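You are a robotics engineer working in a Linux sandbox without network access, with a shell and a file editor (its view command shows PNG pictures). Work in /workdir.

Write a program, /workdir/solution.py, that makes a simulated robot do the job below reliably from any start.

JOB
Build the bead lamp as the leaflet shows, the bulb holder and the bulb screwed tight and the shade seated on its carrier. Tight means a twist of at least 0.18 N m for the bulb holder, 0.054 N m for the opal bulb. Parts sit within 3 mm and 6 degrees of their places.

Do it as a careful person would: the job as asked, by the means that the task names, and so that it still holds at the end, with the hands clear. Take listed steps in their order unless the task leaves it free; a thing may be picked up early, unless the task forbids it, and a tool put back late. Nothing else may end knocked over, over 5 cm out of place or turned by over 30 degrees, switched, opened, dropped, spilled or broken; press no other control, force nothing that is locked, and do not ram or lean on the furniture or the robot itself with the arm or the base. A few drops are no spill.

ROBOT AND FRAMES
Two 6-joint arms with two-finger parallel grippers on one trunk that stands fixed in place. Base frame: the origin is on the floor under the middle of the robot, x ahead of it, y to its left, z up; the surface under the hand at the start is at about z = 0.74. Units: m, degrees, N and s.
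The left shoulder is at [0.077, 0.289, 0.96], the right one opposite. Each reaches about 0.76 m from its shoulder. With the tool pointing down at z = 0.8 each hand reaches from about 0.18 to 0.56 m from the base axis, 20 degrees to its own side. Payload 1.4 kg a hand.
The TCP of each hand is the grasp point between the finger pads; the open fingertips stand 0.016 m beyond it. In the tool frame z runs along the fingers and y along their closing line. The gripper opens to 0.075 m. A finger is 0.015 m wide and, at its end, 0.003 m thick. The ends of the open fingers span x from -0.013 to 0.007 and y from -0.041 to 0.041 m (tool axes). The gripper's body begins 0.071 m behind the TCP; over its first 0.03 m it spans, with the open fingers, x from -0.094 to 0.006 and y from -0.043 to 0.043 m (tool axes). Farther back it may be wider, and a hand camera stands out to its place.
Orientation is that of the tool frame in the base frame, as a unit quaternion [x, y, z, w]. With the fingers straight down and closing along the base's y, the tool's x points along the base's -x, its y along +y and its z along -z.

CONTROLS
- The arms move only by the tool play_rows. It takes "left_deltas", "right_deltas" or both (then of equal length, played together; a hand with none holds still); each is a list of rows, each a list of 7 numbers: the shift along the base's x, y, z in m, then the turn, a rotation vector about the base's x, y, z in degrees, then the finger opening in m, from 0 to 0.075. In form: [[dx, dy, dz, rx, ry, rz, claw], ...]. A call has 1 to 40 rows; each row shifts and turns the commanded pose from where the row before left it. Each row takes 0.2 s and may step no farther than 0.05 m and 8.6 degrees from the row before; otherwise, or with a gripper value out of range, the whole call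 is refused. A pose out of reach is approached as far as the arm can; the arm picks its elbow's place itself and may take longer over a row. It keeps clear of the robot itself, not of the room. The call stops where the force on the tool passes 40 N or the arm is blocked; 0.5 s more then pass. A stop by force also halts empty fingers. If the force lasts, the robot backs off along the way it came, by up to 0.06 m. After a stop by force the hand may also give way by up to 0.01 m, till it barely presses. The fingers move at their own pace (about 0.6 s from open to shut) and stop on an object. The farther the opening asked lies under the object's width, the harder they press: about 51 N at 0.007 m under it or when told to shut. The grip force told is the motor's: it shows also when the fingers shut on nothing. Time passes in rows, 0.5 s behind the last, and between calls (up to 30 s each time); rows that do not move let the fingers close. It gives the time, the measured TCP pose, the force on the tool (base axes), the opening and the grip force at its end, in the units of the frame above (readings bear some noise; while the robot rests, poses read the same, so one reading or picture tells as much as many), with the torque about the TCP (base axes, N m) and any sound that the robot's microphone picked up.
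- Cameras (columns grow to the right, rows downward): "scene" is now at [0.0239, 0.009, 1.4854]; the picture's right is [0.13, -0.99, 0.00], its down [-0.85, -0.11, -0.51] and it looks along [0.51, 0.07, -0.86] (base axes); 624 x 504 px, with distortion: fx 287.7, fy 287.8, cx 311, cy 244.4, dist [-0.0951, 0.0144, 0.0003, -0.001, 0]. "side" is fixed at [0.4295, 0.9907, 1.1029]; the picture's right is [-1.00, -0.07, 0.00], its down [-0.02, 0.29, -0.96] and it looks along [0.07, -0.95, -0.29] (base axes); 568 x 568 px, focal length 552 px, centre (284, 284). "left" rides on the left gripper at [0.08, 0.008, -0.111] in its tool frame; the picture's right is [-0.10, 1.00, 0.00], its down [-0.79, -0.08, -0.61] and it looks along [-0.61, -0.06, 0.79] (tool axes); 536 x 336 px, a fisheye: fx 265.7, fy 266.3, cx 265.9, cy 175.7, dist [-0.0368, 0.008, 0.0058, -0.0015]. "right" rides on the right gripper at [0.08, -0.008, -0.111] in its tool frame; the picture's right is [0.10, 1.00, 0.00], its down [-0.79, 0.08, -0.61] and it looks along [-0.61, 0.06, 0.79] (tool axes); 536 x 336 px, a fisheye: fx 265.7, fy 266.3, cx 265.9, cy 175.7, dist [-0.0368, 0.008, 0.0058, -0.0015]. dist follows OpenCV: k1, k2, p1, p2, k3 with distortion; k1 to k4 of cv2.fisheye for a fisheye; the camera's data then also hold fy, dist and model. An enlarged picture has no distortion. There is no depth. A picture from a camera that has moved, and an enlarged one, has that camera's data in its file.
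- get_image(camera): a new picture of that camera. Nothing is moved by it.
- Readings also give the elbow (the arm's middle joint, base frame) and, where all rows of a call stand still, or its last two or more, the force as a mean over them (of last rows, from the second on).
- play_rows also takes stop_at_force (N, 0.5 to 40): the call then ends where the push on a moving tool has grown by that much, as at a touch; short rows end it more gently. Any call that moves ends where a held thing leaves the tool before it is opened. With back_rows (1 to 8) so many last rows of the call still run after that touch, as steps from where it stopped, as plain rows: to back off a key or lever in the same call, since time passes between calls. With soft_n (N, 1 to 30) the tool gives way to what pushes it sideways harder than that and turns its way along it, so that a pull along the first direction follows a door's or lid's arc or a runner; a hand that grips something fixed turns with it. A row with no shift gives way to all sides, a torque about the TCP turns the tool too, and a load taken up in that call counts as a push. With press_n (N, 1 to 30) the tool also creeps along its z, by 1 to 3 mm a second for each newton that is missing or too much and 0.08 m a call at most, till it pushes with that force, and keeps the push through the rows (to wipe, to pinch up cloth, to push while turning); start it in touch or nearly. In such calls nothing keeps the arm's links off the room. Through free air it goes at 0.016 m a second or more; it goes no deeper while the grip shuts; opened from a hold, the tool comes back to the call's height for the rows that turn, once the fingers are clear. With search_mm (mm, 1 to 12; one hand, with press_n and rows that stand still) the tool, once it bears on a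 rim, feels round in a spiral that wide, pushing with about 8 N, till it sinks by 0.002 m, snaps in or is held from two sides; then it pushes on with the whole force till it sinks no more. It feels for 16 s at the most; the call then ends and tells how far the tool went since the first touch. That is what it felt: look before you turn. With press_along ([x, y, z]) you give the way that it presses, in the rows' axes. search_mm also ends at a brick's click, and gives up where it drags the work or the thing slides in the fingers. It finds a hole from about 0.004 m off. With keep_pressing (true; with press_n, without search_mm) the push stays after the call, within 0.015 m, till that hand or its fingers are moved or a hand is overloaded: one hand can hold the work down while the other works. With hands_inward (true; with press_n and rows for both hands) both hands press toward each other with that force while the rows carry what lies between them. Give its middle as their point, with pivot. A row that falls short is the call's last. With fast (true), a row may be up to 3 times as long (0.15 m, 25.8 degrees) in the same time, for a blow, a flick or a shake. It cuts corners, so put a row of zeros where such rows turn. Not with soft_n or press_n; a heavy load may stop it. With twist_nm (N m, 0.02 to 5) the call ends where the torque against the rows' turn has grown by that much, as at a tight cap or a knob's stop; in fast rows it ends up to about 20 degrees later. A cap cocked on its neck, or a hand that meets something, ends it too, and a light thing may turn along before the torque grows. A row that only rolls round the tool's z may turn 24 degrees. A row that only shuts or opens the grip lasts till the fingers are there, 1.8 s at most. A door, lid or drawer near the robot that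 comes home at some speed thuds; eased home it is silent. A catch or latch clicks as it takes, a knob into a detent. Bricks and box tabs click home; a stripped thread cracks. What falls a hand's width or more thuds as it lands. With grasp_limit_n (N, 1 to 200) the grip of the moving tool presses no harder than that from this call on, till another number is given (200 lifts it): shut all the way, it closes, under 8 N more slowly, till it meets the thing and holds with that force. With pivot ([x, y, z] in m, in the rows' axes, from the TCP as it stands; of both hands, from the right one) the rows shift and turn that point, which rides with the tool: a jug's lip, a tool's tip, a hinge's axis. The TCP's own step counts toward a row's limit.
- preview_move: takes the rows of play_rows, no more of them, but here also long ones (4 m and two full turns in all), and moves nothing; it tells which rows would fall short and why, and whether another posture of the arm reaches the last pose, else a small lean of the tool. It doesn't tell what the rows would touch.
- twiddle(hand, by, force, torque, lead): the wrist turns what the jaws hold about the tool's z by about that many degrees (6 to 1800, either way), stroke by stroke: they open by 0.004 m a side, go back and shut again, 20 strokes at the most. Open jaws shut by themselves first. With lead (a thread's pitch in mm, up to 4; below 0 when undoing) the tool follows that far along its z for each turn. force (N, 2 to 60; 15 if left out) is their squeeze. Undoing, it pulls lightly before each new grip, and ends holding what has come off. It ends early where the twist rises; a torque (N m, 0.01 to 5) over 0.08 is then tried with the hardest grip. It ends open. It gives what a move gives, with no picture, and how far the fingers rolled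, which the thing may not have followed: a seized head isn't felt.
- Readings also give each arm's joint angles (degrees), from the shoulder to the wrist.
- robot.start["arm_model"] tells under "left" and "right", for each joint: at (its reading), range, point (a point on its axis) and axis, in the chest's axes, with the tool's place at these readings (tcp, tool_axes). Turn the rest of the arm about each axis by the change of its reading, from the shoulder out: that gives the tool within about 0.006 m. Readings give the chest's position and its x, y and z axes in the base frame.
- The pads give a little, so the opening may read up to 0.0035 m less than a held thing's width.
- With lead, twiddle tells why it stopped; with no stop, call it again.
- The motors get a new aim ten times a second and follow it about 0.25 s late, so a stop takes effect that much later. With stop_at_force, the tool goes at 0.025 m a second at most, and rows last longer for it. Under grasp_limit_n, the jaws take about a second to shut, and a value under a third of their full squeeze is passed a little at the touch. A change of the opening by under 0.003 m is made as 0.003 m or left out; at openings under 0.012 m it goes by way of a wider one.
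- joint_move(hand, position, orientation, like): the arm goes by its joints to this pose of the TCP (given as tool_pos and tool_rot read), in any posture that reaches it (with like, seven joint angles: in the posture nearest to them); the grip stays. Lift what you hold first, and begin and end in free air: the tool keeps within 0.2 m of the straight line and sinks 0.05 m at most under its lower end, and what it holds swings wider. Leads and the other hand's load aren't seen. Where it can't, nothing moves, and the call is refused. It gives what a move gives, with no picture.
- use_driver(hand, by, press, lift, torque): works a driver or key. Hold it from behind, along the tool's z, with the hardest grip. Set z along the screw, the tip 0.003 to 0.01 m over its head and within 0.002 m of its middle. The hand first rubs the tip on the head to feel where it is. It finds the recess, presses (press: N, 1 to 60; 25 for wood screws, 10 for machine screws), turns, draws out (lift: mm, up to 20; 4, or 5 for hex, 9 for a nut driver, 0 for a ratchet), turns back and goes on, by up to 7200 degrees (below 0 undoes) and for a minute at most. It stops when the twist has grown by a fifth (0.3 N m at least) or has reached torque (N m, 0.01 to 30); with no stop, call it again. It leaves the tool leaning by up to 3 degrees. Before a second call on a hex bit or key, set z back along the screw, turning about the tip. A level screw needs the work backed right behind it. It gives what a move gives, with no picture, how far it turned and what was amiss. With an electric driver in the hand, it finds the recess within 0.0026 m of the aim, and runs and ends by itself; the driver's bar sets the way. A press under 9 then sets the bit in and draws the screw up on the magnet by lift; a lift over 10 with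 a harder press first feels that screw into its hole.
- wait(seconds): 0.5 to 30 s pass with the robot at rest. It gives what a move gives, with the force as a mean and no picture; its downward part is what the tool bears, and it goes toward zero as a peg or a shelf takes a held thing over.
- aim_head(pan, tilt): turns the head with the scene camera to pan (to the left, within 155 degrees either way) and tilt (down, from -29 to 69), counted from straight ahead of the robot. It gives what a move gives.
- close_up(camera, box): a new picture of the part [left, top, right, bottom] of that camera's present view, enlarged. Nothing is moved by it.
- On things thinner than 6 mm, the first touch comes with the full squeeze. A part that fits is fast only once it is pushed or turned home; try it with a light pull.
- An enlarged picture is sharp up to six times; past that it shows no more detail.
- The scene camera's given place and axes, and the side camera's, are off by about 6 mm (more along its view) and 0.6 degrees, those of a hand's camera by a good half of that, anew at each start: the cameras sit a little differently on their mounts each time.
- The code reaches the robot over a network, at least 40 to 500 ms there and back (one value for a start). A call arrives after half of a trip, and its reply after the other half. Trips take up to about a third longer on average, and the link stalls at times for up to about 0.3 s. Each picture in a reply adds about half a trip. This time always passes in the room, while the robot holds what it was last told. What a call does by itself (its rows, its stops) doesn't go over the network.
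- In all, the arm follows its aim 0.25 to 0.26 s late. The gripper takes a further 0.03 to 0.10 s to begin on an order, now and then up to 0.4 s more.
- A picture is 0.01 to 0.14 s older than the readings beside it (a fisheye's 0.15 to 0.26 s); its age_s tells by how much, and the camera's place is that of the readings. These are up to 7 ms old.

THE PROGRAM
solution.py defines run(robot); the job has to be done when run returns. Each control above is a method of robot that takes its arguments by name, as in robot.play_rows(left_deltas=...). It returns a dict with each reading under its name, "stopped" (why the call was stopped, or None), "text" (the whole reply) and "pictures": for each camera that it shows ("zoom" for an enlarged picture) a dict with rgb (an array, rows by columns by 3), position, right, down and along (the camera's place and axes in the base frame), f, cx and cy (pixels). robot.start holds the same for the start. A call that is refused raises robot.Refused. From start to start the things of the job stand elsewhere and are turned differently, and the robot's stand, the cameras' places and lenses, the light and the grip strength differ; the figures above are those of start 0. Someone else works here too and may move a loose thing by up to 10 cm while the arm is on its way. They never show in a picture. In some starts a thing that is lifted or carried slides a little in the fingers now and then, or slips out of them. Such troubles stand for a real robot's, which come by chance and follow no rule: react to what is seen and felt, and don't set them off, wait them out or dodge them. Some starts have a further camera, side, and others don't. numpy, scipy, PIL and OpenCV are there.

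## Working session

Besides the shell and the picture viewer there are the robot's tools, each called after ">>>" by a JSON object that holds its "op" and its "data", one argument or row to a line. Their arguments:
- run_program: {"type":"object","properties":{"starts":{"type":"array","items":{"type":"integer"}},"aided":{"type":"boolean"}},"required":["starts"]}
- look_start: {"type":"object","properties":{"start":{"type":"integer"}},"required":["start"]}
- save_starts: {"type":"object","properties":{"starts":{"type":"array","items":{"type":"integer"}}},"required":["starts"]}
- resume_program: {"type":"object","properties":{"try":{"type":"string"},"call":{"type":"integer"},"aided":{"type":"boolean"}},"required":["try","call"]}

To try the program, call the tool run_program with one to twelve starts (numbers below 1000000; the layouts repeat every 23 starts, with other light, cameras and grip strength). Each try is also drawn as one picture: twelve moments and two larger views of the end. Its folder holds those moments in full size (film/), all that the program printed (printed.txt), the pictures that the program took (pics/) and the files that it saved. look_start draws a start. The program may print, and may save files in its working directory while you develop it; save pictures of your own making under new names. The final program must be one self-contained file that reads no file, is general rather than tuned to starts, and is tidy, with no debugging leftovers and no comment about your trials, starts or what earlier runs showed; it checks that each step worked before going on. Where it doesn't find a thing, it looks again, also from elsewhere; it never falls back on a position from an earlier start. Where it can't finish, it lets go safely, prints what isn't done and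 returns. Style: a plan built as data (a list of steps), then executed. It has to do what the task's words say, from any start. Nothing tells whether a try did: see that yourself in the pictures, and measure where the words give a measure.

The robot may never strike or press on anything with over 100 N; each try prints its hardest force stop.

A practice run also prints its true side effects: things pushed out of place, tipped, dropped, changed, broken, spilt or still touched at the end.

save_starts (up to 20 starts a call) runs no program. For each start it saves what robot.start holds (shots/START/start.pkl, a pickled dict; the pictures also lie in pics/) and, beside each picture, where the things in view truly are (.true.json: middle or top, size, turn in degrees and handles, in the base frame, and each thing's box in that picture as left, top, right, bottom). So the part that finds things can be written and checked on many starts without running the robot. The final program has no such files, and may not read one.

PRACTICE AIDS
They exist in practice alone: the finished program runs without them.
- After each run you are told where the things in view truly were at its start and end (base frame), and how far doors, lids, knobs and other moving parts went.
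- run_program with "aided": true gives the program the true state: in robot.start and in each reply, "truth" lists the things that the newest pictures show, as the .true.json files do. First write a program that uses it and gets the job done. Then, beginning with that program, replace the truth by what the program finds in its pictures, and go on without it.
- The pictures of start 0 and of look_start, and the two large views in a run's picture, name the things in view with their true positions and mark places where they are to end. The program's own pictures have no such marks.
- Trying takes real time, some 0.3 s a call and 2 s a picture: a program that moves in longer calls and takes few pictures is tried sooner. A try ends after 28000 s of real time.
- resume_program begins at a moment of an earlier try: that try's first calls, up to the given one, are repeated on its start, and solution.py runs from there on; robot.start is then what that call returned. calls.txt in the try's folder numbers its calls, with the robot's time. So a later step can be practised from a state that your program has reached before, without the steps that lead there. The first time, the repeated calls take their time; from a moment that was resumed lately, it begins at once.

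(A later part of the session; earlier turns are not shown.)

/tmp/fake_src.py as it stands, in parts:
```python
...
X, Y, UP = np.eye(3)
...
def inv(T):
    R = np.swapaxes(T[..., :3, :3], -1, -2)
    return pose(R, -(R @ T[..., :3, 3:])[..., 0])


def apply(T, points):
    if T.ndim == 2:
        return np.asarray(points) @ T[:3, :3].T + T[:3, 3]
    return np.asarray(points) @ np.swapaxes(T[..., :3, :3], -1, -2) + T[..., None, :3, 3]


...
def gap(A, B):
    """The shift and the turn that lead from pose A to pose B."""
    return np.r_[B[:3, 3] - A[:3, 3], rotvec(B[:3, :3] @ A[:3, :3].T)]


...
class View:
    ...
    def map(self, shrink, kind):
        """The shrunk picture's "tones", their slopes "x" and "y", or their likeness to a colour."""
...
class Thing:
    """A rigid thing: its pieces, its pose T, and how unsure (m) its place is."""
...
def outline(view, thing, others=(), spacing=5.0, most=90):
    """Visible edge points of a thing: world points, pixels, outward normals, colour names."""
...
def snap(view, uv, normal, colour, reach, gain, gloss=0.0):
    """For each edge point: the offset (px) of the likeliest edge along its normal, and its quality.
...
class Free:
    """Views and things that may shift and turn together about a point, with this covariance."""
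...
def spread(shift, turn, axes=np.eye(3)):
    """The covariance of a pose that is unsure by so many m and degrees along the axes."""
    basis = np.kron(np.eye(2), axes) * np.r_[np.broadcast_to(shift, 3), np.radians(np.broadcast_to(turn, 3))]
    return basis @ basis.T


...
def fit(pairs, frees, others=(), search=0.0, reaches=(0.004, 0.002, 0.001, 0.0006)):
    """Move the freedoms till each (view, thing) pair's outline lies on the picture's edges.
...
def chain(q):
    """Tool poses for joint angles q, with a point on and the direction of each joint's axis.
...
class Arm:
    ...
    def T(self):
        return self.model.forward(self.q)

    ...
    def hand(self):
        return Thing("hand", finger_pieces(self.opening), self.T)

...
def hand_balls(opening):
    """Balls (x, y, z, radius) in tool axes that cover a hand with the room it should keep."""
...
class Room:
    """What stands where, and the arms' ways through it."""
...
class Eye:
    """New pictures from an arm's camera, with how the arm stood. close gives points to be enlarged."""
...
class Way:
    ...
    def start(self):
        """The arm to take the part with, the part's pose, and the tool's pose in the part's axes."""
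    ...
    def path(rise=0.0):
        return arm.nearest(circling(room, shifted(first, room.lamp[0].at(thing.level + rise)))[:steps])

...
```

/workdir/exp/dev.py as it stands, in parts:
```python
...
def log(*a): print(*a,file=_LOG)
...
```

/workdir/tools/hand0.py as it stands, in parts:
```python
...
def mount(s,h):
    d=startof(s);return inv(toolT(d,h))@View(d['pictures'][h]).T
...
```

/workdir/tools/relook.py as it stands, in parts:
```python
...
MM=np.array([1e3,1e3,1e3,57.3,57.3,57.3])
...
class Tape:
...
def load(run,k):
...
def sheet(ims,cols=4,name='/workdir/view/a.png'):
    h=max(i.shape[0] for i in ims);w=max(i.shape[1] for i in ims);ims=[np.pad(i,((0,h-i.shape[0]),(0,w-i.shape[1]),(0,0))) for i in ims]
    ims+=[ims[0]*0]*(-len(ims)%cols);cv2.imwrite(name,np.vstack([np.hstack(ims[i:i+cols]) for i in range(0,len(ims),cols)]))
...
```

```bash
cd /workdir; for x in "80 holder" "79 bulb" "82 shade" "65 shade"; do set -- $x; echo "=== $x"; grep -n "TROUBLE.*$2" runs/032_start$1/log.txt | cut -d: -f1 | while read n; do sed -n "$((n-11)),${n}p" runs/032_start$1/log.txt | grep -v '^     miss' | cut -c1-230; echo; done; done
```

```text
=== 80 holder
  #288 t=419.9 play r6  [0.3695, -0.0221, 0.7926] F [-0.5, 0.4, 2.2] M [0.01, 0.08, -0.01] 0.0535 0.1  
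look53 r [0.3, -0.1, -0.9, 0.1, 0.2, -0.1] red100 cre89 foo100 hol90 sha75 blo97 car86 blu18   0.4s | car off [-0.0, 0.0] lev 146.0 tilt 0.0 ERR [-1.0, 1.0, -0.0] tilt 0 yaw -35.0/136.0 ft 0
  #291 t=422.3 play r5  [0.3787, -0.0309, 0.7689] F [-2.1, -0.2, 2.1] M [0.03, 0.09, -0.05] 0.0535 0.0  
  #292 t=423.4 play r2  [0.3782, -0.0329, 0.7662] F [0.8, 1.9, 0.6] M [0.03, 0.05, -0.05] 0.0535 0.1  
  #293 t=424.4 play r2  [0.3792, -0.0298, 0.7645] F [0.3, 1.8, 1.0] M [-0.05, -0.01, -0.04] 0.0535 0.1  
  #294 t=426.2 play r1 {'grasp_limit_n': 30} [0.3795, -0.0293, 0.7643] F [0.2, 2.8, -0.1] M [0.01, -0.02, -0.03] 0.0264 27.7  
  #295 t=428.7 play r6  [0.381, -0.0308, 0.8043] F [0.0, 0.3, 0.0] M [-0.01, -0.03, -0.01] 0.0 0.1 stopped in row 6 (right hand): the held thing left the tool; the commanded pose is now the measured one stopped in row 6 (right han
TROUBLE t=429 the holder slipped out of the fingers @ screw>thread>hover>fetch>take>move>follow>follow>play

>> take  left holder  
  #311 t=456.4 play l23  [0.353, 0.0115, 0.819] F [0.2, 0.0, 1.9] M [0.05, 0.04, 0.08] 0.0749 0.1  
look54 l [0.0, 0.3, 0.0, -0.0, -0.0, 0.1] bul77 cre100 foo86 hol71 blo99 car94 blu52  {'bul': [-0.9, -0.8, -0.1], 'hol': [-1.3, -1.1, 0.4]} 0.4s | car off [0.2, -0.0] lev 146.0 tilt 0.1 ERR [-0.8, 1.0, 0.1] tilt 0 yaw -35.0/136.0 
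  #314 t=459.2 play l7  [0.3645, -0.0191, 0.7932] F [-2.2, 3.3, 1.7] M [0.03, -0.04, -0.06] 0.0557 0.1  
look55 l [-0.1, -0.1, -0.2, 0.0, -0.0, 0.1] bul74 red85 cre73 foo77 hol75 blo100 car82 blu53   0.4s | car off [0.2, 0.0] lev 146.0 tilt 0.1 ERR [-0.8, 1.0, 0.0] tilt 0 yaw -35.0/136.0 ft 0
  #317 t=461.9 play l6  [0.3756, -0.0354, 0.7713] F [-3.1, 3.8, 1.2] M [-0.02, -0.05, -0.1] 0.0557 0.1  
  #318 t=464.2 play l1 {'grasp_limit_n': 30} [0.3759, -0.0354, 0.771] F [-1.1, 2.1, 1.8] M [-0.01, 0.0, 0.0] 0.0262 27.4  
  #319 t=466.7 play l7  [0.3753, -0.0334, 0.8057] F [-0.1, 0.0, -0.1] M [-0.03, 0.02, 0.04] 0.0 0.0 stopped in row 5 (left hand): the held thing left the tool; the commanded pose is now the measured one stopped in row 5 (left hand
TROUBLE t=467 the holder slipped out of the fingers @ screw>thread>hover>fetch>take>move>follow>follow>play

=== 79 bulb
  #669 t=957.0 play r6  [0.4238, -0.0895, 0.8043] F [-0.6, 0.8, 0.5] M [-0.06, 0.04, -0.07] 0.075 0.1  
look115 r [-0.4, -0.1, -0.1, 0.1, -0.0, 0.0] bul100 sha93 blo88   0.1s | hol off [0.0, -0.0] lev 162.0 tilt 0.0 ERR [-0.0, -0.0, 0.0] tilt 0 yaw 61.0/120.0 ft 0
  #672 t=959.3 play r5  [0.4339, -0.0909, 0.7746] F [-4.3, -2.2, 1.7] M [-0.07, 0.01, -0.05] 0.075 0.1  
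  #673 t=960.4 play r2  [0.4358, -0.0889, 0.7749] F [-1.7, -0.7, 0.8] M [-0.04, 0.04, 0.03] 0.075 0.0  
  #674 t=961.5 play r2  [0.4345, -0.0898, 0.7739] F [-2.4, -0.8, 0.5] M [-0.04, -0.06, 0.03] 0.075 0.0  
  #675 t=964.5 play r1 {'grasp_limit_n': 18} [0.4342, -0.09, 0.7732] F [-3.1, -1.4, 0.8] M [0.0, -0.05, 0.04] 0.0426 16.1  
  #676 t=966.8 play r6  [0.4327, -0.0926, 0.8088] F [-4.9, -2.8, 1.1] M [0.0, -0.06, -0.08] 0.0278 0.0 stopped in row 6 (right hand): the held thing left the tool; the commanded pose is now the measured one stopped in row 6 (right
TROUBLE t=967 the bulb slipped out of the fingers @ screw>thread>hover>fetch>take>move>follow>follow>play

=== 82 shade
  #590 t=1077.2 play r7  [0.4261, 0.1962, 0.8888] F [-4.6, -4.4, 0.3] M [0.04, -0.02, -0.06] 0.0726 0.0  
look98 r [-0.3, 0.4, 0.9, 0.1, -0.0, 0.0] sha83   0.1s | bul off [-0.0, -0.0] lev 187.0 tilt 0.0 ERR [-0.0, -0.0, -0.0] tilt 0 yaw 175.0/-25.0 ft 0
  #592 t=1080.0 play r8  [0.4429, 0.2166, 0.8731] F [-4.8, -6.2, 0.2] M [0.04, -0.06, 0.05] 0.0726 0.1  
  #593 t=1081.2 play r2  [0.4386, 0.216, 0.8702] F [-7.5, -7.8, -0.2] M [0.07, -0.02, -0.03] 0.0726 0.1  
  #594 t=1082.3 play r2  [0.4419, 0.2168, 0.8725] F [-3.4, -3.1, 0.6] M [-0.02, 0.01, 0.09] 0.0726 0.1  
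  #595 t=1084.7 play r1 {'grasp_limit_n': 20} [0.4428, 0.2183, 0.8739] F [-0.8, -0.6, 1.0] M [-0.11, 0.01, 0.0] 0.0521 16.1  
  #596 t=1087.5 play r6  [0.4434, 0.2167, 0.9023] F [-5.3, -6.6, -1.0] M [0.0, -0.05, 0.03] 0.0347 0.1 stopped in row 6 (right hand): the held thing left the tool; the commanded pose is now the measured one stopped in row 6 (right
TROUBLE t=1088 the shade slipped out of the fingers @ cover>hover>fetch>take>move>follow>follow>play

=== 65 shade
SAVED shade 616
>> take  right shade  
  #617 t=1081.0 play r18  [0.2574, -0.2487, 0.9287] F [2.6, -0.8, 1.9] M [-0.04, 0.01, -0.02] 0.0725 0.0  
look101 r [-0.2, 0.1, 0.1, 0.0, 0.0, 0.0] bul100 red100 cre91 hol94 sha85 blo97 car19   0.5s | bul off [0.0, -0.0] lev 187.2 tilt 1.1 ERR [-0.6, -0.1, 0.2] tilt 0 yaw -93.0/-18.0 ft 0
  #619 t=1084.3 play r8  [0.2598, -0.2199, 0.8947] F [-0.1, -0.4, 1.4] M [0.02, 0.07, -0.02] 0.0725 0.0  
look102 r [-0.0, -0.0, -0.1, -0.0, -0.0, 0.0] bul86 red92 hol89 sha81 blo100 car35   0.3s | bul off [0.0, -0.0] lev 187.2 tilt 1.1 ERR [-0.6, -0.2, 0.1] tilt 0 yaw -93.0/-18.0 ft 0
  #621 t=1087.4 play r8  [0.2633, -0.2001, 0.8702] F [0.2, -1.5, 1.8] M [0.02, 0.06, 0.03] 0.0725 0.1  
  #622 t=1089.3 play r1 {'grasp_limit_n': 20} [0.2629, -0.1999, 0.8692] F [-3.3, 0.1, 1.3] M [-0.03, -0.07, -0.08] 0.0585 16.0  
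TROUBLE t=1089 the fingers missed the shade @ cover>hover>fetch>take
```

```bash
cd /workdir; cat > /tmp/m2.py <<'EOF'
import sys
sys.path.insert(0,'/workdir/tools')
from relook import *
import relook
def mountfit(run):
    room=Room(Tape(run,0));out=[]
    for arm in room.arms:
        eye=Eye(room,arm);m0=arm.mount.copy();v=eye.views[0]
        free=Free([v],v.T[:3,3],spread(0.002,0.2))
        r=fit([(v,eye.hand)],[free],search=0.008,reaches=(0.003,0.002,0.001))
        print(run,arm.side,r,gap(m0,inv(eye.hand.T)@v.T)*MM,'open',arm.opening)
        im=(255*(v.rgb[:,:,::-1]/255.)**0.7).astype(np.uint8);im=cv2.resize(im,None,fx=2,fy=2,interpolation=cv2.INTER_CUBIC)
        P,uv,nr,col=outline(v,eye.hand,[])
        o,q=snap(v,uv,nr,col,2.5,2000.)
        for p,qq in zip(uv,q): cv2.circle(im,tuple(int(x) for x in ((2*p+0.5)*16)),18,(0,255,0) if qq>0.3 else (0,0,255),-1,cv2.LINE_AA,4)
        out.append(im[200:,150:950])
    return out
if __name__=='__main__':
    sheet(sum([mountfit(r) for r in sys.argv[1:]],[]),2)
EOF
rm -f view/a.png; python3 /tmp/m2.py 032_start79 032_start65
```

```text
032_start79 right [(0.48314606741573035, 89)] [-2.4 -2.5 -1.7  0.  -0.1  0. ] open 0.075
032_start79 left [(0.8488372093023255, 86)] [ 2.5  2.6 -3.5 -0.1  0.  -0. ] open 0.075
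032_start65 right [(0.8229166666666666, 96)] [ 0.5 -3.7  3.   0.2  0.1  0. ] open 0.0751
032_start65 left [(0.8295454545454546, 88)] [-0.6  2.9 -2.  -0.2  0.   0. ] open 0.0751
```

View /workdir/view/a.png

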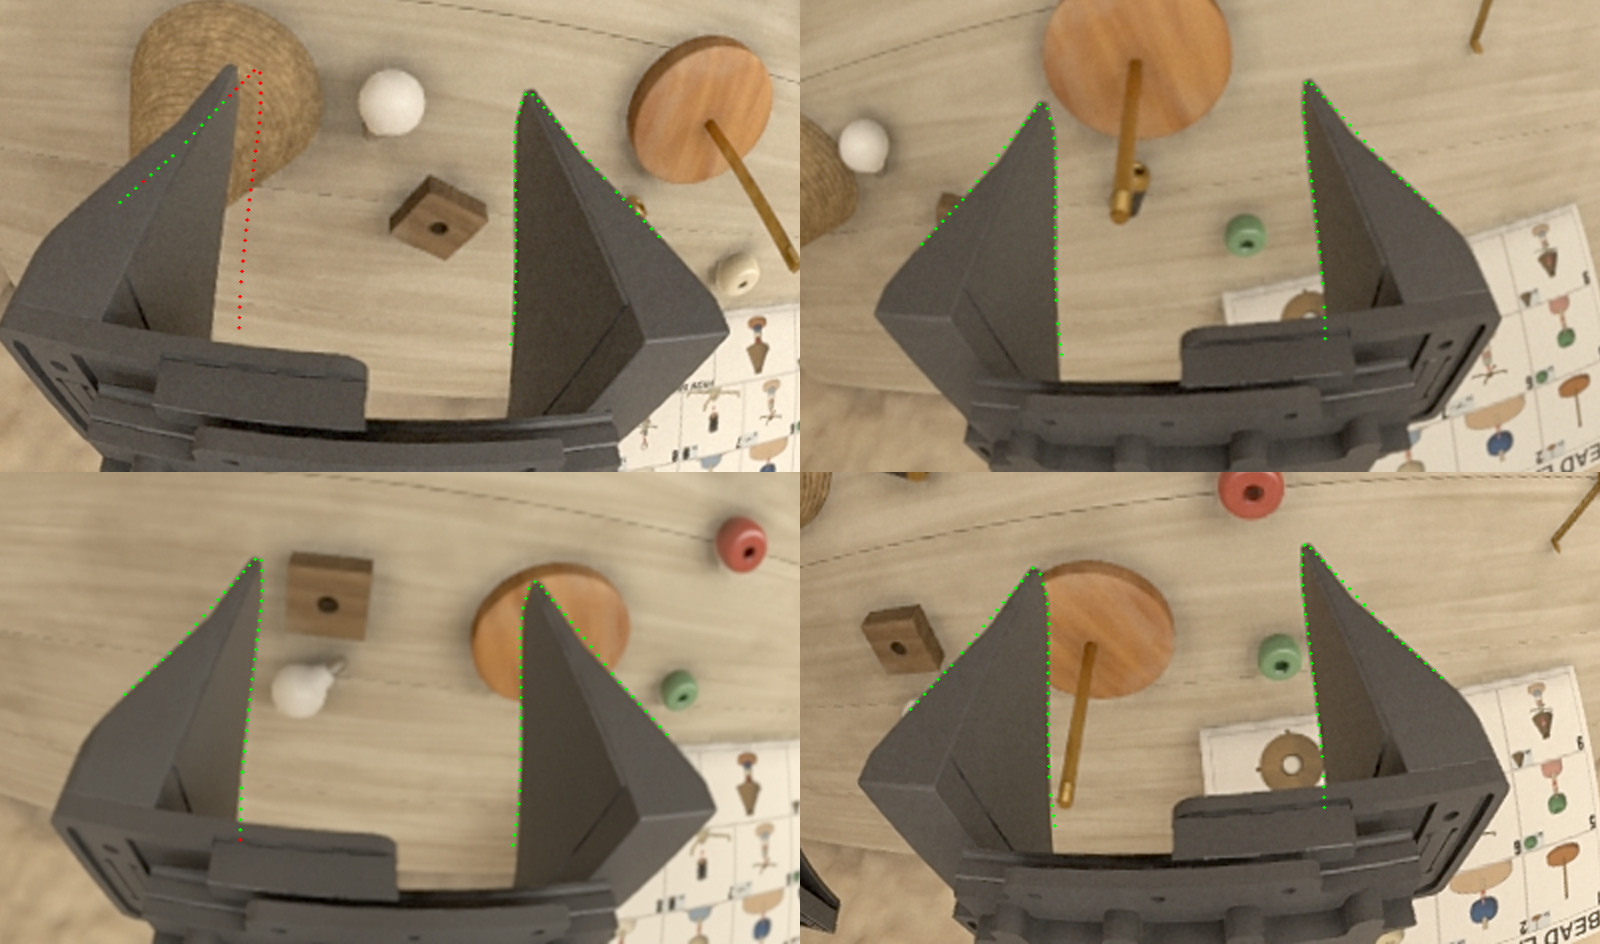

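```bash
cd /workdir; ls shots | tr '\n' ' '; cat > /tmp/m3.py <<'EOF'
import sys
sys.path.insert(0,'/workdir/tools')
from relook import *
from relook import _pic
class R:
    def __init__(s,d):
        s.d=d;s.start=pickle.load(open('/workdir/shots/0/start.pkl','rb'))
def views():
    for f in sorted(glob.glob('/workdir/shots/*/start.pkl')):
        st=pickle.load(open(f,'rb'))
        yield f.split('/')[-2],st
    for f in sorted(glob.glob('/workdir/runs/0[23]*/foot.pkl')):
        st=pickle.load(open(f,'rb'))['start']
        if st and f.split('/')[-2][:3] in('026','027','028','032'): yield f.split('/')[-2],st
class Rob:
    def __init__(s,st): s.start=st
    def get_image(s,camera): return s.start
def old(eye):
    v=eye.views[0];free=Free([v],v.T[:3,3],spread(0.002,0.2))
    return fit([(v,eye.hand)],[free],search=0.008,reaches=(0.003,0.002,0.001))
def new(eye):
    v=eye.views[0];free=Free([v],v.T[:3,3],spread(0.003,0.2))
    fingers=[Thing('finger',eye.hand.pieces[k:k+3],eye.hand.T) for k in (2,5)]
    return fit([(v,f) for f in fingers],[free],eye.hand and [],search=0.012,reaches=(0.003,0.002,0.001))
if __name__=='__main__':
  for name,st in views():
    room=Room(Rob(st))
    for arm in room.arms:
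        res=[]
        for f in (old,new):
            eye=Eye(room,arm);r=f(eye);res.append((r,gap(arm.mount,inv(eye.hand.T)@eye.views[0].T)*MM))
        d=np.linalg.norm(res[0][1][:3]-res[1][1][:3])
        if d>0.6 or res[0][0][0][0]<0.7 or min(x[0] for x in res[1][0])<0.7:
            print(name,arm.side,'old %.2f'%res[0][0][0][0],res[0][1],'new',['%.2f/%d'%x for x in res[1][0]],res[1][1],'d %.1f'%d)
EOF
timeout 500 python3 /tmp/m3.py
```

```text
0 1 10 11 12 13 14 15 16 17 18 19 2 20 21 22 3 4 5 6 7 8 9 layout0.pkl layout1.pkl layout10.pkl layout11.pkl layout12.pkl layout13.pkl layout14.pkl layout15.pkl layout16.pkl layout17.pkl layout18.pkl layout19.pkl layout2.pkl layout20.pkl layout21.pkl layout22.pkl layout3.pkl layout4.pkl layout5.pkl layout6.pkl layout7.pkl layout8.pkl layout9.pkl 0 right old 0.87 [-4.4  2.7  1.4  0.  -0.  -0.1] new ['0.83/52', '0.80/51'] [-4.6  2.8  2.  -0.   0.1 -0. ] d 0.6
1 right old 0.84 [-6.   1.1  1.5 -0.1 -0.1  0. ] new ['0.76/51', '0.86/51'] [-6.2  1.2  2.3 -0.1  0.   0.1] d 0.8
12 right old 0.84 [ 3.   1.1 -3.7  0.   0.  -0.1] new ['0.77/47', '0.81/47'] [ 3.2  1.1 -4.9  0.   0.1 -0. ] d 1.2
12 left old 0.84 [-4.1 -5.4  1.4  0.1 -0.   0.1] new ['0.84/51', '0.73/51'] [-4.2 -5.7  1.9  0.   0.   0.1] d 0.6
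13 right old 0.84 [ 0.7 -0.9 -3.3  0.2 -0.  -0.1] new ['0.77/47', '0.79/48'] [ 0.8 -1.  -4.2  0.2  0.  -0.1] d 0.8
13 left old 0.82 [-2.2 -1.4  2.2 -0.   0.   0. ] new ['0.84/50', '0.74/50'] [-2.4 -1.4  2.8 -0.   0.1  0. ] d 0.7
14 left old 0.85 [ 1.  -0.  -2.7 -0.1  0.   0. ] new ['0.77/48', '0.79/48'] [ 1.2  0.1 -3.6 -0.1  0.   0. ] d 0.9
16 right old 0.84 [ 0.4  2.6  2.6 -0.2  0.1 -0. ] new ['0.78/50', '0.82/49'] [ 0.2  2.8  3.3 -0.1  0.1  0. ] d 0.8
16 left old 0.85 [-0.2  2.7 -2.  -0.1  0.  -0. ] new ['0.88/49', '0.81/48'] [-0.2  2.9 -2.8 -0.1  0.  -0. ] d 0.7
17 right old 0.84 [ 3.5  4.8 -1.7 -0.1  0.1 -0.1] new ['0.78/46', '0.83/47'] [ 3.7  4.9 -2.5 -0.1  0.1 -0. ] d 0.8
18 right old 0.85 [ 3.   2.4 -2.6  0.1  0.  -0.1] new ['0.79/47', '0.88/48'] [ 3.1  2.4 -3.4  0.1  0.  -0.1] d 0.8
19 right old 0.82 [-1.5  0.8 -3.1  0.  -0.  -0. ] new ['0.79/48', '0.79/47'] [-1.4  0.8 -3.9  0.  -0.   0. ] d 0.8
19 left old 0.82 [ 1.2 -1.1 -4.4 -0.2 -0.   0.1] new ['0.81/47', '0.74/47'] [ 1.4 -1.1 -5.7 -0.1  0.   0.1] d 1.2
20 left old 0.83 [-3.2 -1.5  2.1 -0.   0.   0.1] new ['0.83/52', '0.75/52'] [-3.3 -1.6  2.7 -0.   0.   0. ] d 0.7
21 left old 0.84 [-2.4 -1.7  2.5 -0.   0.   0. ] new ['0.78/50', '0.76/51'] [-2.5 -1.7  3.2  0.   0.   0. ] d 0.7
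3 right old 0.83 [ 0.5 -0.3 -3.6  0.  -0.  -0. ] new ['0.81/47', '0.81/48'] [ 0.7 -0.3 -4.9  0.  -0.1  0. ] d 1.3
3 left old 0.86 [-1.5 -1.8 -3.  -0.  -0.1  0.1] new ['0.80/49', '0.80/49'] [-1.4 -1.8 -3.7 -0.  -0.   0. ] d 0.7
4 left old 0.86 [ 5.4  0.  -5.2 -0.2  0.   0.1] new ['0.87/47', '0.78/46'] [ 5.8  0.1 -7.3 -0.1 -0.   0.1] d 2.1
6 right old 0.78 [ 1.4  1.7 -3.6  0.1 -0.  -0.1] new ['0.74/47', '0.81/48'] [ 1.5  1.7 -4.6  0.1  0.  -0.1] d 1.0
7 right old 0.81 [-2.4 -1.2  3.3 -0.1  0.   0.1] new ['0.78/51', '0.81/52'] [-2.7 -1.2  4.3 -0.   0.1  0. ] d 1.1
7 left old 0.82 [ 2.3  1.9 -0.5 -0.4  0.1  0.1] new ['0.80/49', '0.75/48'] [ 2.3  2.1 -1.  -0.3  0.1  0.2] d 0.6
8 right old 0.85 [ 3.1  1.4 -3.4  0.2 -0.  -0.2] new ['0.79/47', '0.83/47'] [ 3.3  1.4 -4.7  0.2  0.  -0.2] d 1.3
9 right old 0.83 [-0.3 -3.3  3.5  0.3  0.  -0. ] new ['0.78/51', '0.78/50'] [-0.4 -3.4  4.4  0.2 -0.  -0.1] d 0.9
9 left old 0.79 [ 3.4 -2.5 -4.   0.   0.   0.1] new ['0.83/47', '0.79/48'] [ 3.7 -2.6 -5.3 -0.   0.1  0.1] d 1.3
026_start1 right old 0.84 [-6.   1.1  1.5 -0.1 -0.1  0. ] new ['0.76/51', '0.86/51'] [-6.2  1.2  2.3 -0.1  0.   0.1] d 0.8
026_start25 left old 0.83 [ 0.6 -0.8 -2.8 -0.1 -0.   0.1] new ['0.86/49', '0.73/48'] [ 0.7 -0.8 -3.6 -0.1  0.   0.1] d 0.8
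026_start3 right old 0.83 [ 0.5 -0.3 -3.6  0.  -0.  -0. ] new ['0.81/47', '0.81/48'] [ 0.7 -0.3 -4.9  0.  -0.1  0. ] d 1.3
026_start3 left old 0.86 [-1.5 -1.8 -3.  -0.  -0.1  0.1] new ['0.80/49', '0.80/49'] [-1.4 -1.8 -3.7 -0.  -0.   0. ] d 0.7
026_start30 left old 0.84 [ 0.4  0.4 -3.3 -0.   0.   0. ] new ['0.86/49', '0.81/48'] [ 0.6  0.5 -4.3  0.   0.1 -0. ] d 1.1
026_start4 left old 0.86 [ 5.4  0.  -5.2 -0.2  0.   0.1] new ['0.87/47', '0.78/46'] [ 5.8  0.1 -7.3 -0.1 -0.   0.1] d 2.1
026_start44 right old 0.84 [-3.1 -1.5 -1.9  0.3 -0.1 -0.1] new ['0.76/50', '0.82/49'] [-3.1 -1.6 -2.5  0.3 -0.  -0.2] d 0.6
026_start44 left old 0.81 [-1.3 -1.2  1.9 -0.   0.   0.1] new ['0.78/50', '0.78/50'] [-1.4 -1.2  2.6 -0.1  0.1  0.1] d 0.7
027_start12 right old 0.84 [ 3.   1.1 -3.7  0.   0.  -0.1] new ['0.77/47', '0.81/47'] [ 3.2  1.1 -4.9  0.   0.1 -0. ] d 1.2
027_start12 left old 0.84 [-4.1 -5.4  1.4  0.1 -0.   0.1] new ['0.84/51', '0.73/51'] [-4.2 -5.7  1.9  0.   0.   0.1] d 0.6
027_start14 left old 0.85 [ 1.  -0.  -2.7 -0.1  0.   0. ] new ['0.77/48', '0.79/48'] [ 1.2  0.1 -3.6 -0.1  0.   0. ] d 0.9
027_start16 right old 0.84 [ 0.4  2.6  2.6 -0.2  0.1 -0. ] new ['0.78/50', '0.82/49'] [ 0.2  2.8  3.3 -0.1  0.1  0. ] d 0.8
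027_start16 left old 0.85 [-0.2  2.7 -2.  -0.1  0.  -0. ] new ['0.88/49', '0.81/48'] [-0.2  2.9 -2.8 -0.1  0.  -0. ] d 0.7
027_start17 right old 0.84 [ 3.5  4.8 -1.7 -0.1  0.1 -0.1] new ['0.78/46', '0.83/47'] [ 3.7  4.9 -2.5 -0.1  0.1 -0. ] d 0.8
027_start18 right old 0.85 [ 3.   2.4 -2.6  0.1  0.  -0.1] new ['0.79/47', '0.88/48'] [ 3.1  2.4 -3.4  0.1  0.  -0.1] d 0.8
027_start19 right old 0.82 [-1.5  0.8 -3.1  0.  -0.  -0. ] new ['0.79/48', '0.79/47'] [-1.4  0.8 -3.9  0.  -0.   0. ] d 0.8
027_start19 left old 0.82 [ 1.2 -1.1 -4.4 -0.2 -0.   0.1] new ['0.81/47', '0.74/47'] [ 1.4 -1.1 -5.7 -0.1  0.   0.1] d 1.2
027_start20 left old 0.83 [-3.2 -1.5  2.1 -0.   0.   0.1] new ['0.83/52', '0.75/52'] [-3.3 -1.6  2.7 -0.   0.   0. ] d 0.7
027_start6 right old 0.78 [ 1.4  1.7 -3.6  0.1 -0.  -0.1] new ['0.74/47', '0.81/48'] [ 1.5  1.7 -4.6  0.1  0.  -0.1] d 1.0
028_start47 left old 0.81 [-4.  -0.9  2.8 -0.3  0.   0.2] new ['0.75/52', '0.77/52'] [-4.2 -0.8  3.5 -0.2  0.   0.2] d 0.7
028_start48 left old 0.48 [ 5.6 -1.1 -3.5  0.2  0.  -0. ] new ['0.77/47', '0.78/46'] [ 7.7 -0.5 -9.9 -0.2  0.   0.1] d 6.8
028_start49 right old 0.83 [ 0.8 -1.1 -3.8  0.3 -0.  -0.1] new ['0.77/47', '0.79/48'] [ 0.9 -1.2 -5.1  0.2  0.1 -0.1] d 1.3
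028_start49 left old 0.83 [ 3.2  2.2 -2.2 -0.2  0.1  0.1] new ['0.77/47', '0.79/47'] [ 3.4  2.3 -3.1 -0.2  0.1  0.1] d 0.9
028_start50 right old 0.78 [-1.5  2.   0.4 -0.1  0.  -0. ] new ['0.67/51', '0.80/51'] [-1.6  2.1  0.6 -0.1  0.   0. ] d 0.2
028_start52 right old 0.79 [-1.4  1.4  2.3  0.2  0.  -0.2] new ['0.75/51', '0.75/51'] [-1.6  1.4  3.   0.2  0.1 -0.2] d 0.8
028_start52 left old 0.85 [-0.7  6.2 -1.8 -0.2 -0.  -0.1] new ['0.86/49', '0.71/48'] [-0.6  6.5 -2.4 -0.1  0.  -0.1] d 0.6
028_start54 right old 0.83 [ 3.9  0.1 -2.2  0.2  0.  -0.1] new ['0.79/48', '0.81/47'] [ 4.1  0.  -2.9  0.2  0.  -0.1] d 0.8
028_start54 left old 0.82 [-0.   2.4 -1.5 -0.2  0.   0. ] new ['0.76/49', '0.77/48'] [ 0.   2.6 -2.1 -0.2  0.   0. ] d 0.6
028_start55 right old 0.78 [-0.   0.1  5.2  0.1  0.1 -0. ] new ['0.76/51', '0.75/53'] [-0.4  0.1  7.3  0.1  0.1 -0.1] d 2.1
032_start65 right old 0.81 [ 0.5 -3.7  2.9  0.2  0.1  0. ] new ['0.80/51', '0.74/50'] [ 0.3 -3.8  3.7  0.1  0.1 -0. ] d 0.8
032_start65 left old 0.84 [-0.6  2.9 -2.  -0.2  0.   0. ] new ['0.76/49', '0.79/48'] [-0.6  3.1 -2.7 -0.1  0.1  0. ] d 0.7
032_start66 right old 0.87 [-2.2 -0.7 -4.8  0.2 -0.1 -0.1] new ['0.81/48', '0.83/47'] [-2.3 -0.7 -6.3  0.2  0.  -0.2] d 1.5
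032_start73 right old 0.79 [ 0.2  0.1 -2.8  0.   0.  -0. ] new ['0.73/48', '0.81/47'] [ 0.4  0.1 -4.1 -0.   0.1  0. ] d 1.3
032_start73 left old 0.79 [-2.7  0.7  4.2 -0.4  0.   0.1] new ['0.75/52', '0.73/52'] [-3.   0.7  5.8 -0.3  0.   0.2] d 1.7
032_start74 left old 0.78 [-2.5 -0.4  4.9 -0.2  0.   0.1] new ['0.75/52', '0.75/52'] [-2.7 -0.4  6.2 -0.1  0.   0.1] d 1.3
032_start75 right old 0.85 [ 0.7 -1.6 -1.8  0.2  0.  -0. ] new ['0.81/48', '0.86/49'] [ 0.8 -1.7 -2.5  0.2  0.  -0.1] d 0.8
032_start75 left old 0.80 [ 1.1  1.   4.1 -0.3  0.1  0.1] new ['0.82/51', '0.80/50'] [ 0.9  1.   5.2 -0.2  0.1  0.1] d 1.1
032_start76 right old 0.83 [ 1.   1.   3.3  0.1  0.1 -0.1] new ['0.75/52', '0.78/49'] [ 0.9  1.1  4.1  0.   0.1 -0. ] d 0.8
032_start76 left old 0.81 [-1.8 -4.7  2.4 -0.1  0.   0.2] new ['0.80/50', '0.76/50'] [-2.  -4.8  3.1 -0.1  0.   0.1] d 0.8
032_start77 right old 0.81 [-1.   3.5  1.9  0.   0.  -0.1] new ['0.76/51', '0.82/51'] [-1.2  3.6  2.5  0.1  0.1 -0.2] d 0.7
032_start77 left old 0.80 [ 0.8  0.6 -1.  -0.3  0.   0.1] new ['0.76/49', '0.81/48'] [ 0.8  0.7 -1.9 -0.3  0.1  0.2] d 0.9
032_start78 right old 0.81 [-1.9  1.2  4.1  0.1  0.  -0.1] new ['0.81/52', '0.81/52'] [-2.3  1.3  5.7  0.1  0.1 -0. ] d 1.7
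032_start78 left old 0.76 [-2.8 -0.1 -0.5 -0.1 -0.   0. ] new ['0.76/49', '0.69/49'] [-2.9 -0.  -0.6 -0.1  0.   0. ] d 0.1
032_start79 right old 0.52 [-3.  -2.2 -1.2  0.1 -0.1  0. ] new ['0.75/52', '0.81/53'] [-9.2  1.6  8.   0.1  0.  -0.1] d 11.7
032_start79 left old 0.83 [ 2.5  2.6 -3.5 -0.1  0.  -0. ] new ['0.77/47', '0.81/47'] [ 2.6  2.7 -4.5 -0.1  0.  -0. ] d 1.0
032_start80 right old 0.80 [-2.2  1.7  4.  -0.   0.  -0. ] new ['0.79/52', '0.77/52'] [-2.4  1.8  5.3 -0.   0.   0. ] d 1.3
032_start80 left old 0.67 [ 2.5  1.4 -4.1 -0.1 -0.   0. ] new ['0.76/46', '0.74/46'] [ 2.5  1.3 -7.2 -0.3  0.   0.2] d 3.1
032_start82 right old 0.83 [-3.4 -0.5  2.4  0.3  0.  -0.1] new ['0.75/52', '0.77/52'] [-3.6 -0.5  3.2  0.2  0.  -0.1] d 0.8
```

```bash
cd /workdir; sed -n 190,195p runs/032_start73/log.txt | cut -c1-600; echo; grep -c "other arm" runs/032_*/log.txt | tr '\n' ' '; grep -h "other arm" runs/032_*/log.txt | cut -c1-420 | head; cat tools/offers.py; python3 tools/offers.py 032 2>&1 | tail -20
```

```text
  #144 t=245.2 play l17  [0.383, -0.106, 0.9578] F [-1.6, 2.8, -0.5] M [-0.04, 0.0, 0.0] 0.0438 33.0  stops so far: 1
     miss [-1.6, -2.3, 2.4, -0.2, -0.0, -0.9] dq [-45.9, -9.4, -22.9, 30.2, -1.4, 1.3] lag [0.37, 1.26, -0.29, -0.06, -0.72, 0.34] lev [48.0, 33.0, 7.0]
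>> call_watcher  left  
  #145 t=248.8 play r17  [0.257, -0.2349, 0.9656] F [1.7, -1.2, 2.8] M [-0.02, 0.05, 0.02] 0.0748 0.0  right hand out of reach, approached as far as the arm can: row 13 (row 13: the arm would meet the robot's body; short by 0.006 m and 2.0 degrees) | stops so far: 1
     miss [19.3, -52.2, 8.3, -3.6, 6.4, -13.7] dq [62.9, -27.7, 28.9, -36.3, -4.7, 5.0] lag [1.51, -1.87, 1.67, -1.62, -1.59, 1.71] lev [16.0, 33.0, 8.0]
look31 l [-0.2, 0.0, -0.1, 0.1, 0.0, -0.0] r [-0.0, -0.1, 0.5, 0.2, -0.2, -0.1] red94 cre98 foo96 gre95 hol88 sha97 blo96 car16 blu62 bul82 grip [0.2, 0.0, -0.3, -0.1, -0.7, 0.1]  1.5s | red off [-1.7, -2.6] lev 197.4 tilt 0.8 ERR [-1.8, 2.5, 2.0] tilt 1 yaw 61.0/-15.0 ft 0

runs/032_start65/log.txt:0 runs/032_start66/log.txt:0 runs/032_start72/log.txt:0 runs/032_start73/log.txt:0 runs/032_start74/log.txt:0 runs/032_start75/log.txt:0 runs/032_start76/log.txt:0 runs/032_start77/log.txt:0 runs/032_start78/log.txt:0 runs/032_start79/log.txt:0 runs/032_start80/log.txt:0 runs/032_start82/log.txt:0 import re,glob,sys,collections
for name in 'blu cre red gre car hol bul'.split():
  out=[]
  for f in sorted(g for a in sys.argv[1:] for g in glob.glob('/workdir/runs/%s_*/log.txt'%a)):
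    seq=None
    for l in open(f):
        if l.startswith('>> enter'): seq=[]
        elif seq is not None:
            if l.startswith('>> align'): seq.append('|')
            elif l.startswith('look') and '| ' in l:
                m=re.search(r'\| (\w+) off \[(.*?), (.*?)\] lev (\S+) tilt (\S+)',l);seq.append((m[1],float(m[4]),float(m[5])))
            elif l.startswith(('>>','TROUBLE')):
                S=[s for s in seq if s!='|']
                if S and S[0][0]==name:
                    meet=204 if name=='bul' else 170
                    out.append(f.split('/')[-2][9:]+':'+''.join('|' if s=='|' else '.' if s[1]>meet+1 else ' %.0f'%s[1]+('/%.0f'%s[2] if s[2]>4 else '') for s in seq))
                seq=None
  print(name,' ; '.join(out))
blu 65:|.. 161 ; 66:|. 160 ; 72:|. 162 ; 73:|.. 161 ; 74:|. 162 ; 75:|.. 159 ; 76:|.... 161 ; 77:|. 160 ; 78:|. 159 ; 79:|. 170 170.|. 171 170.|. 170 170.|. 170 170.|.. 170 170.|. 170 170. ; 79:|. 169 169.|. 159 ; 80:|. 163 ; 82:|. 160
cre 65:|. 159 ; 66:|. 160 ; 72:|... 160 ; 73:|. 157 ; 74:|. 157 ; 75:|.. 168 168.|. 161 ; 76:|.... 160 ; 77:|... 161 ; 78:|.. 167 157 ; 79:|. 160 ; 80:|. 157 ; 82:|. 158
red 65:|. 160 ; 66:|. 160 ; 72:|.. 161 ; 73:|.. 171 171.|. 171 171.|. 171 171.|. 169 169.|. 171 171.|. 171 171. ; 73:|. 163 ; 74:|. 159 ; 75:|. 160 ; 76:|. 168 167.|.. 161 ; 77:|. 161 ; 78:|. 158 ; 79:|.... 161 ; 80:|. 162 ; 82:|. 165 160
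gre 65:|. 161 ; 66:|. 167 156 ; 72:|. 158 ; 73:|.. 168 162 ; 74:|. 158 ; 75:|. 158 ; 76:|. 157 ; 77:|. 158 ; 78:|. 160 ; 79:|. 161 ; 80:|. 159 ; 82:|. 167 157
car 65:|.... 161 ; 66:|. 160 ; 72:|. 160 ; 73:|. 161 ; 74:|. 160 ; 75:|... 160 ; 76:|.. 161 ; 77:|. 161 ; 78:|.. 160 ; 79:|. 162 ; 80:|... 170 170.|. 157 ; 82:|.. 161
hol 65:|.. 168 168 ; 66:|. 168 168.|.. 166 ; 72:|. 167 ; 73:|. 166 ; 74:|. 165 ; 75:|. 166 ; 76:|. 168 ; 77:|. 169 166 ; 78:|. 166 ; 79:|.. 168 168 ; 80:|. 168 ; 82:|. 166
bul 65:|.... 201 201.|.. 196 ; 66:|. 195 ; 72:|.. 200 200.|.... 196 ; 73:|. 201 200.|.. 197 ; 74:|. 200 196 ; 75:|. 203 202.|. 200 196 ; 76:|.... 200 196 ; 77:|. 204 203.|.. 204 203.|... 203 204/5.| 205. 203 203.|.. 203 203.|. 204 203. ; 77:|.... 204 204.|. 203 203.|. 198 ; 78:|. 195 ; 79:| 205... 200 195 ; 80:|.. 201 200.|.. 196 ; 82:|. 200 197
```

```bash
cd /workdir; grep -h -B1 -A1 -E "out of reach|short by" runs/02[678]_*/log.txt runs/032_*/log.txt | grep -v '^--' | grep -E "short by" | sed -E 's/ F \[.*\] 0\.[0-9]+ [0-9.]+//; s/hand out of reach, approached as far as the arm can//' | cut -c1-220 | head -60; grep -c -E "short by" runs/02[678]_*/log.txt runs/032_*/log.txt | grep -v ':0' | tr '\n' ' '
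```

```text
  #489 t=704.7 play l1  [0.297, 0.0078, 0.9433]  left : row 1 (row 1: the arm can't take that pose from this posture; short by 0.0 m and 5.0 degrees)
  #701 t=1064.0 play l1  [0.2978, 0.0105, 0.982]  left : row 1 (row 1: the arm can't take that pose from this posture; short by 0.0 m and 4.0 degrees)
  #119 t=223.4 play l22  [0.2302, 0.1986, 0.9618]  left : row 16 (row 16: the arm would meet the robot's body; short by 0.004 m and 1.0 degrees)
  #145 t=240.6 play r17  [0.2514, -0.2406, 0.9644]  right : row 13 (row 13: the arm would meet the robot's body; short by 0.016 m and 5.0 degrees)
  #494 t=796.4 play r1  [0.387, -0.0951, 0.9432]  right : row 1 (row 1: the arm can't take that pose from this posture; short by 0.0 m and 5.0 degrees) | stops so far: 1
  #311 t=443.6 play r36  [0.2137, -0.1795, 1.0103]  right : row 33 (row 33: the arm would meet the robot's body; short by 0.023 m and 3.0 degrees)
  #315 t=461.1 play r17  [0.2511, -0.2509, 0.9647]  right : row 12 (row 12: the arm would meet the robot's body; short by 0.003 m and 1.0 degrees)
  #587 t=893.6 play r4  [0.3818, -0.1117, 1.0026]  right : row 1 (row 1: the arm would meet the other arm; short by 0.003 m and 1.0 degrees) | stops so far: 1
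  #588 t=894.5 play r2  [0.3818, -0.1117, 1.0026]  right : row 1 (row 1: the arm would meet the other arm; short by 0.007 m and 1.0 degrees) | stops so far: 1
  #589 t=895.3 play r2  [0.3818, -0.1117, 1.0026]  right : row 1 (row 1: the arm would meet the other arm; short by 0.004 m and 0.0 degrees) | stops so far: 1
  #598 t=902.5 play r2  [0.3829, -0.1114, 1.0009]  right : row 1 (row 1: the arm would meet the other arm; short by 0.005 m and 1.0 degrees) | stops so far: 1
  #639 t=945.8 play r33  [0.3772, -0.1128, 1.0565]  right : row 18 (row 18: joint 4 at its end (1 is at the shoulder); short by 0.002 m and 3.0 degrees) | stops so far: 1
  #721 t=1117.8 play r1  [0.3799, -0.1113, 0.9796]  right : row 1 (row 1: the arm can't take that pose from this posture; short by 0.0 m and 4.0 degrees) | stops so far: 1
  #409 t=735.6 play l24  [0.2772, -0.1382, 0.7949]  left : row 18 (row 18: the arm would meet the robot's body; short by 0.013 m and 2.0 degrees)
  #410 t=737.8 play l11  [0.2783, -0.1428, 0.8052]  left : row 7 (row 7: the arm would meet the robot's body; short by 0.013 m and 2.0 degrees)
  #420 t=762.4 play l22  [0.2829, -0.154, 0.9003]  left : row 1 (row 1: joint 4 at its end (1 is at the shoulder); short by 0.021 m and 4.0 degrees)
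  #421 t=765.4 play l21  [0.0645, 0.0249, 0.8911]  left : row 11 (row 11: the arm would meet the robot's body; short by 0.003 m and 1.0 degrees)
  #488 t=812.4 play r1  [0.4033, -0.1374, 0.9431]  right : row 1 (row 1: the arm can't take that pose from this posture; short by 0.0 m and 4.0 degrees) | stops so far: 1
  #565 t=885.3 play r1  [0.3872, -0.0185, 0.9799]  right : row 1 (row 1: the arm can't take that pose from this posture; short by 0.0 m and 3.0 degrees) | stops so far: 1
  #151 t=289.3 play l39  [0.1846, 0.1456, 0.9749]  left : row 38 (row 38: the arm would meet the robot's body; short by 0.012 m and 0.0 degrees)
  #43 t=74.8 play r21  [0.2255, -0.223, 0.9713]  right : row 15 (row 15: the arm would meet the robot's body; short by 0.014 m and 5.0 degrees)
  #102 t=145.7 play r20  [0.2134, -0.1908, 0.9689]  right : row 14 (row 14: the arm would meet the robot's body; short by 0.007 m and 2.0 degrees)
  #238 t=329.4 play r34  [0.158, -0.1148, 0.9851]  right : row 33 (row 33: the arm would meet the robot's body; short by 0.018 m and 2.0 degrees)
  #193 t=290.4 play r17  [0.2465, -0.2585, 0.9666]  right : row 12 (row 12: the arm would meet the robot's body; short by 0.011 m and 4.0 degrees)
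  #68 t=137.5 play l22  [0.2208, 0.1898, 0.9634]  left : row 17 (row 17: the arm would meet the robot's body; short by 0.018 m and 5.0 degrees)
  #154 t=266.7 play r21  [0.2146, -0.1527, 0.9719]  right : row 18 (row 18: the arm would meet the robot's body; short by 0.015 m and 5.0 degrees)
  #230 t=364.7 play r33  [0.2125, -0.1831, 0.9926]  right : row 32 (row 32: the arm would meet the robot's body; short by 0.011 m and 1.0 degrees)
  #328 t=505.8 play r19  [0.222, -0.2083, 0.9823]  right : row 16 (row 16: the arm would meet the robot's body; short by 0.007 m and 2.0 degrees)
  #145 t=248.8 play r17  [0.257, -0.2349, 0.9656]  right : row 13 (row 13: the arm would meet the robot's body; short by 0.006 m and 2.0 degrees) | stops so far: 1
  #507 t=734.8 play r1  [0.3865, -0.0108, 0.9413]  right : row 1 (row 1: the arm can't take that pose from this posture; short by 0.0 m and 3.0 degrees)
runs/026_start10/log.txt:2 runs/026_start3/log.txt:1 runs/026_start36/log.txt:1 runs/026_start4/log.txt:1 runs/027_start20/log.txt:1 runs/027_start36/log.txt:7 runs/028_start49/log.txt:4 runs/028_start50/log.txt:1 runs/028_start54/log.txt:1 runs/028_start55/log.txt:1 runs/028_start56/log.txt:3 runs/028_start59/log.txt:1 runs/032_start65/log.txt:2 runs/032_start66/log.txt:2 runs/032_start73/log.txt:1 runs/032_start76/log.txt:1 
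```

```bash
cd /workdir; cat > /tmp/b1.py <<'EOF'
import sys
sys.path.insert(0,'/workdir/tools')
from relook import *
rows=[]
for d in sorted(glob.glob('/workdir/runs/02[678]_*')+glob.glob('/workdir/runs/032_*')):
    lag=[list(map(float,l.split())) for l in open(d+'/lag.txt')]
    flags=[];hit=False
    for l in open(d+'/log.txt'):
        if l.startswith('  #'): hit|="robot's body" in l
        elif l.startswith('     miss'): flags.append(hit);hit=False
    if len(flags)!=len(lag): print(d,len(flags),len(lag));continue
    st=pickle.load(open(d+'/look001.pkl','rb'))
    for f,r in zip(flags,lag):
        side=int(r[0]);rows.append((f,side,*(np.radians(r[-6:])-st['arms'][side]['x'][2]),*np.radians(r[5:11])))
rows=np.array(rows);pickle.dump(rows,open('/tmp/b1.pkl','wb'))
print(len(rows),rows[:,0].sum())
np.set_printoptions(precision=0,suppress=True,linewidth=200)
q=rows[:,2:8];T,pts,_=chain(q)
hb=hand_balls(0.075);C=apply(T,hb[:,:3])
def seg(C,a,b):
    a,b=a[:,None],b[:,None];t=(((C-a)*(b-a)).sum(-1)/((b-a)**2).sum(-1)).clip(0,1)
    return (np.linalg.norm(C-a-t[...,None]*(b-a),axis=-1)-hb[:,3]).min(1)
z=np.zeros((len(q),3))
m1=seg(C,z-0.07*UP,z+0.0*UP);m2=seg(C,pts[:,1],pts[:,2]);m3=np.linalg.norm(pts[:,4],axis=1)
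for i in np.flatnonzero(rows[:,0]):
    print(int(rows[i,1]),np.degrees(q[i]),np.degrees(rows[i,8:]),'base',(1e3*np.array([m1[i],m2[i],m3[i]])),'wrist',1e3*pts[i,4],'cuff',1e3*pts[i,3],'elbow',1e3*pts[i,2])
ok=rows[:,0]==0
for m in (m1,m2,m3): print(1e3*np.sort(m[ok])[[0,3,10,30,100,300]])
EOF
python3 /tmp/b1.py
```

```text
12572 17.0
1 [-37. -40.  49.  47.  11. -11.] [-92. -24.  27. -33.  11. -12.] base [ 52.  37. 215.] wrist [113. -85. 161.] cuff [ 80. -60. 223.] elbow [-121.   91.  201.]
0 [ 19. -42.  49.  47.  -2.   2.] [ 59. -26.  27. -34.  -3.   4.] base [ 52.  37. 215.] wrist [131.  45. 164.] cuff [ 91.  31. 225.] elbow [-147.  -50.  198.]
0 [ 21. -56.  51.  44.  22. -12.] [ 62. -42.  29. -37.  23. -15.] base [ 46.  33. 205.] wrist [ 92.  36. 179.] cuff [ 39.  15. 227.] elbow [-184.  -72.  149.]
0 [ 16. -41.  49.  48.  -3.   1.] [ 55. -27.  27. -33.  -3.   2.] base [ 51.  36. 215.] wrist [133.  38. 164.] cuff [ 93.  27. 225.] elbow [-148.  -43.  198.]
1 [-72.  54. -18.  51.   9.  93.] [ -5.  -5.  19. -21.  15. -10.] base [411. 237. 472.] wrist [ 147. -449.  -15.] cuff [ 145. -445.   59.] elbow [  73. -223.  154.]
1 [-72.  53. -17.  49.  11.  92.] [-1. -2.  1. -2.  1. -1.] base [412. 239. 471.] wrist [ 142. -449.   -7.] cuff [ 140. -443.   67.] elbow [  69. -219.  160.]
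1 [-90.  -5.  41.  33.  -4.  18.] [-22. -62.  88. -46.  -0. -82.] base [130. 111. 274.] wrist [   2. -255.   99.] cuff [   2. -229.  168.] elbow [ -0.   5. 263.]
1 [-66. -49.  54.  46.  24. -28.] [-121.  -33.   31.  -35.   25.  -28.] base [ 53.  37. 195.] wrist [  48. -108.  155.] cuff [ 29. -65. 213.] elbow [-72. 162. 175.]
0 [ 15. -45.  48.  52.  14. -12.] [ 55. -30.  27. -28.  14. -11.] base [ 47.  32. 211.] wrist [120.  32. 171.] cuff [ 80.  22. 232.] elbow [-160.  -43.  188.]
0 [ 43. -43.  48.  51. -11.  15.] [ 82. -29.  26. -27. -13.  14.] base [ 51.  36. 212.] wrist [ 95.  88. 168.] cuff [ 65.  60. 230.] elbow [-118. -109.  192.]
0 [ 73. -51.  54.  41. -19.  22.] [113. -35.  31. -37. -22.  22.] base [ 54.  38. 199.] wrist [ 34. 110. 163.] cuff [ 18.  60. 214.] elbow [ -54. -177.  166.]
0 [ 15. -42.  48.  50.  -3.   2.] [ 53. -28.  27. -30.  -2.   2.] base [ 53.  37. 217.] wrist [131.  34. 169.] cuff [ 92.  24. 230.] elbow [-150.  -39.  197.]
1 [-42. -42.  50.  49.  14. -16.] [-98. -26.  27. -32.  14. -15.] base [ 51.  36. 211.] wrist [100. -91. 162.] cuff [ 69. -63. 224.] elbow [-116.  106.  196.]
0 [ 40. -46.  53.  42.   7.  -4.] [ 79. -31.  31. -38.   6.  -6.] base [ 47.  31. 206.] wrist [100.  83. 160.] cuff [ 62.  51. 215.] elbow [-131. -109.  183.]
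0 [ 29. -51.  51.  47.  12.  -9.] [ 70. -37.  28. -35.  12. -11.] base [ 44.  31. 206.] wrist [ 97.  54. 174.] cuff [ 53.  29. 227.] elbow [-162.  -89.  167.]
0 [ 22. -47.  49.  50.  10.  -7.] [ 63. -32.  27. -31.  10.  -9.] base [ 47.  33. 211.] wrist [111.  44. 174.] cuff [ 69.  28. 233.] elbow [-160.  -63.  181.]
0 [ 24. -42.  51.  44.  -6.   1.] [ 63. -28.  29. -36.  -5.   5.] base [ 51.  36. 212.] wrist [128.  58. 159.] cuff [ 87.  39. 217.] elbow [-142.  -64.  196.]
[ 40.  51.  61.  67.  98. 138.]
[25. 35. 42. 50. 67. 70.]
[174. 181. 188. 197. 214. 254.]
```

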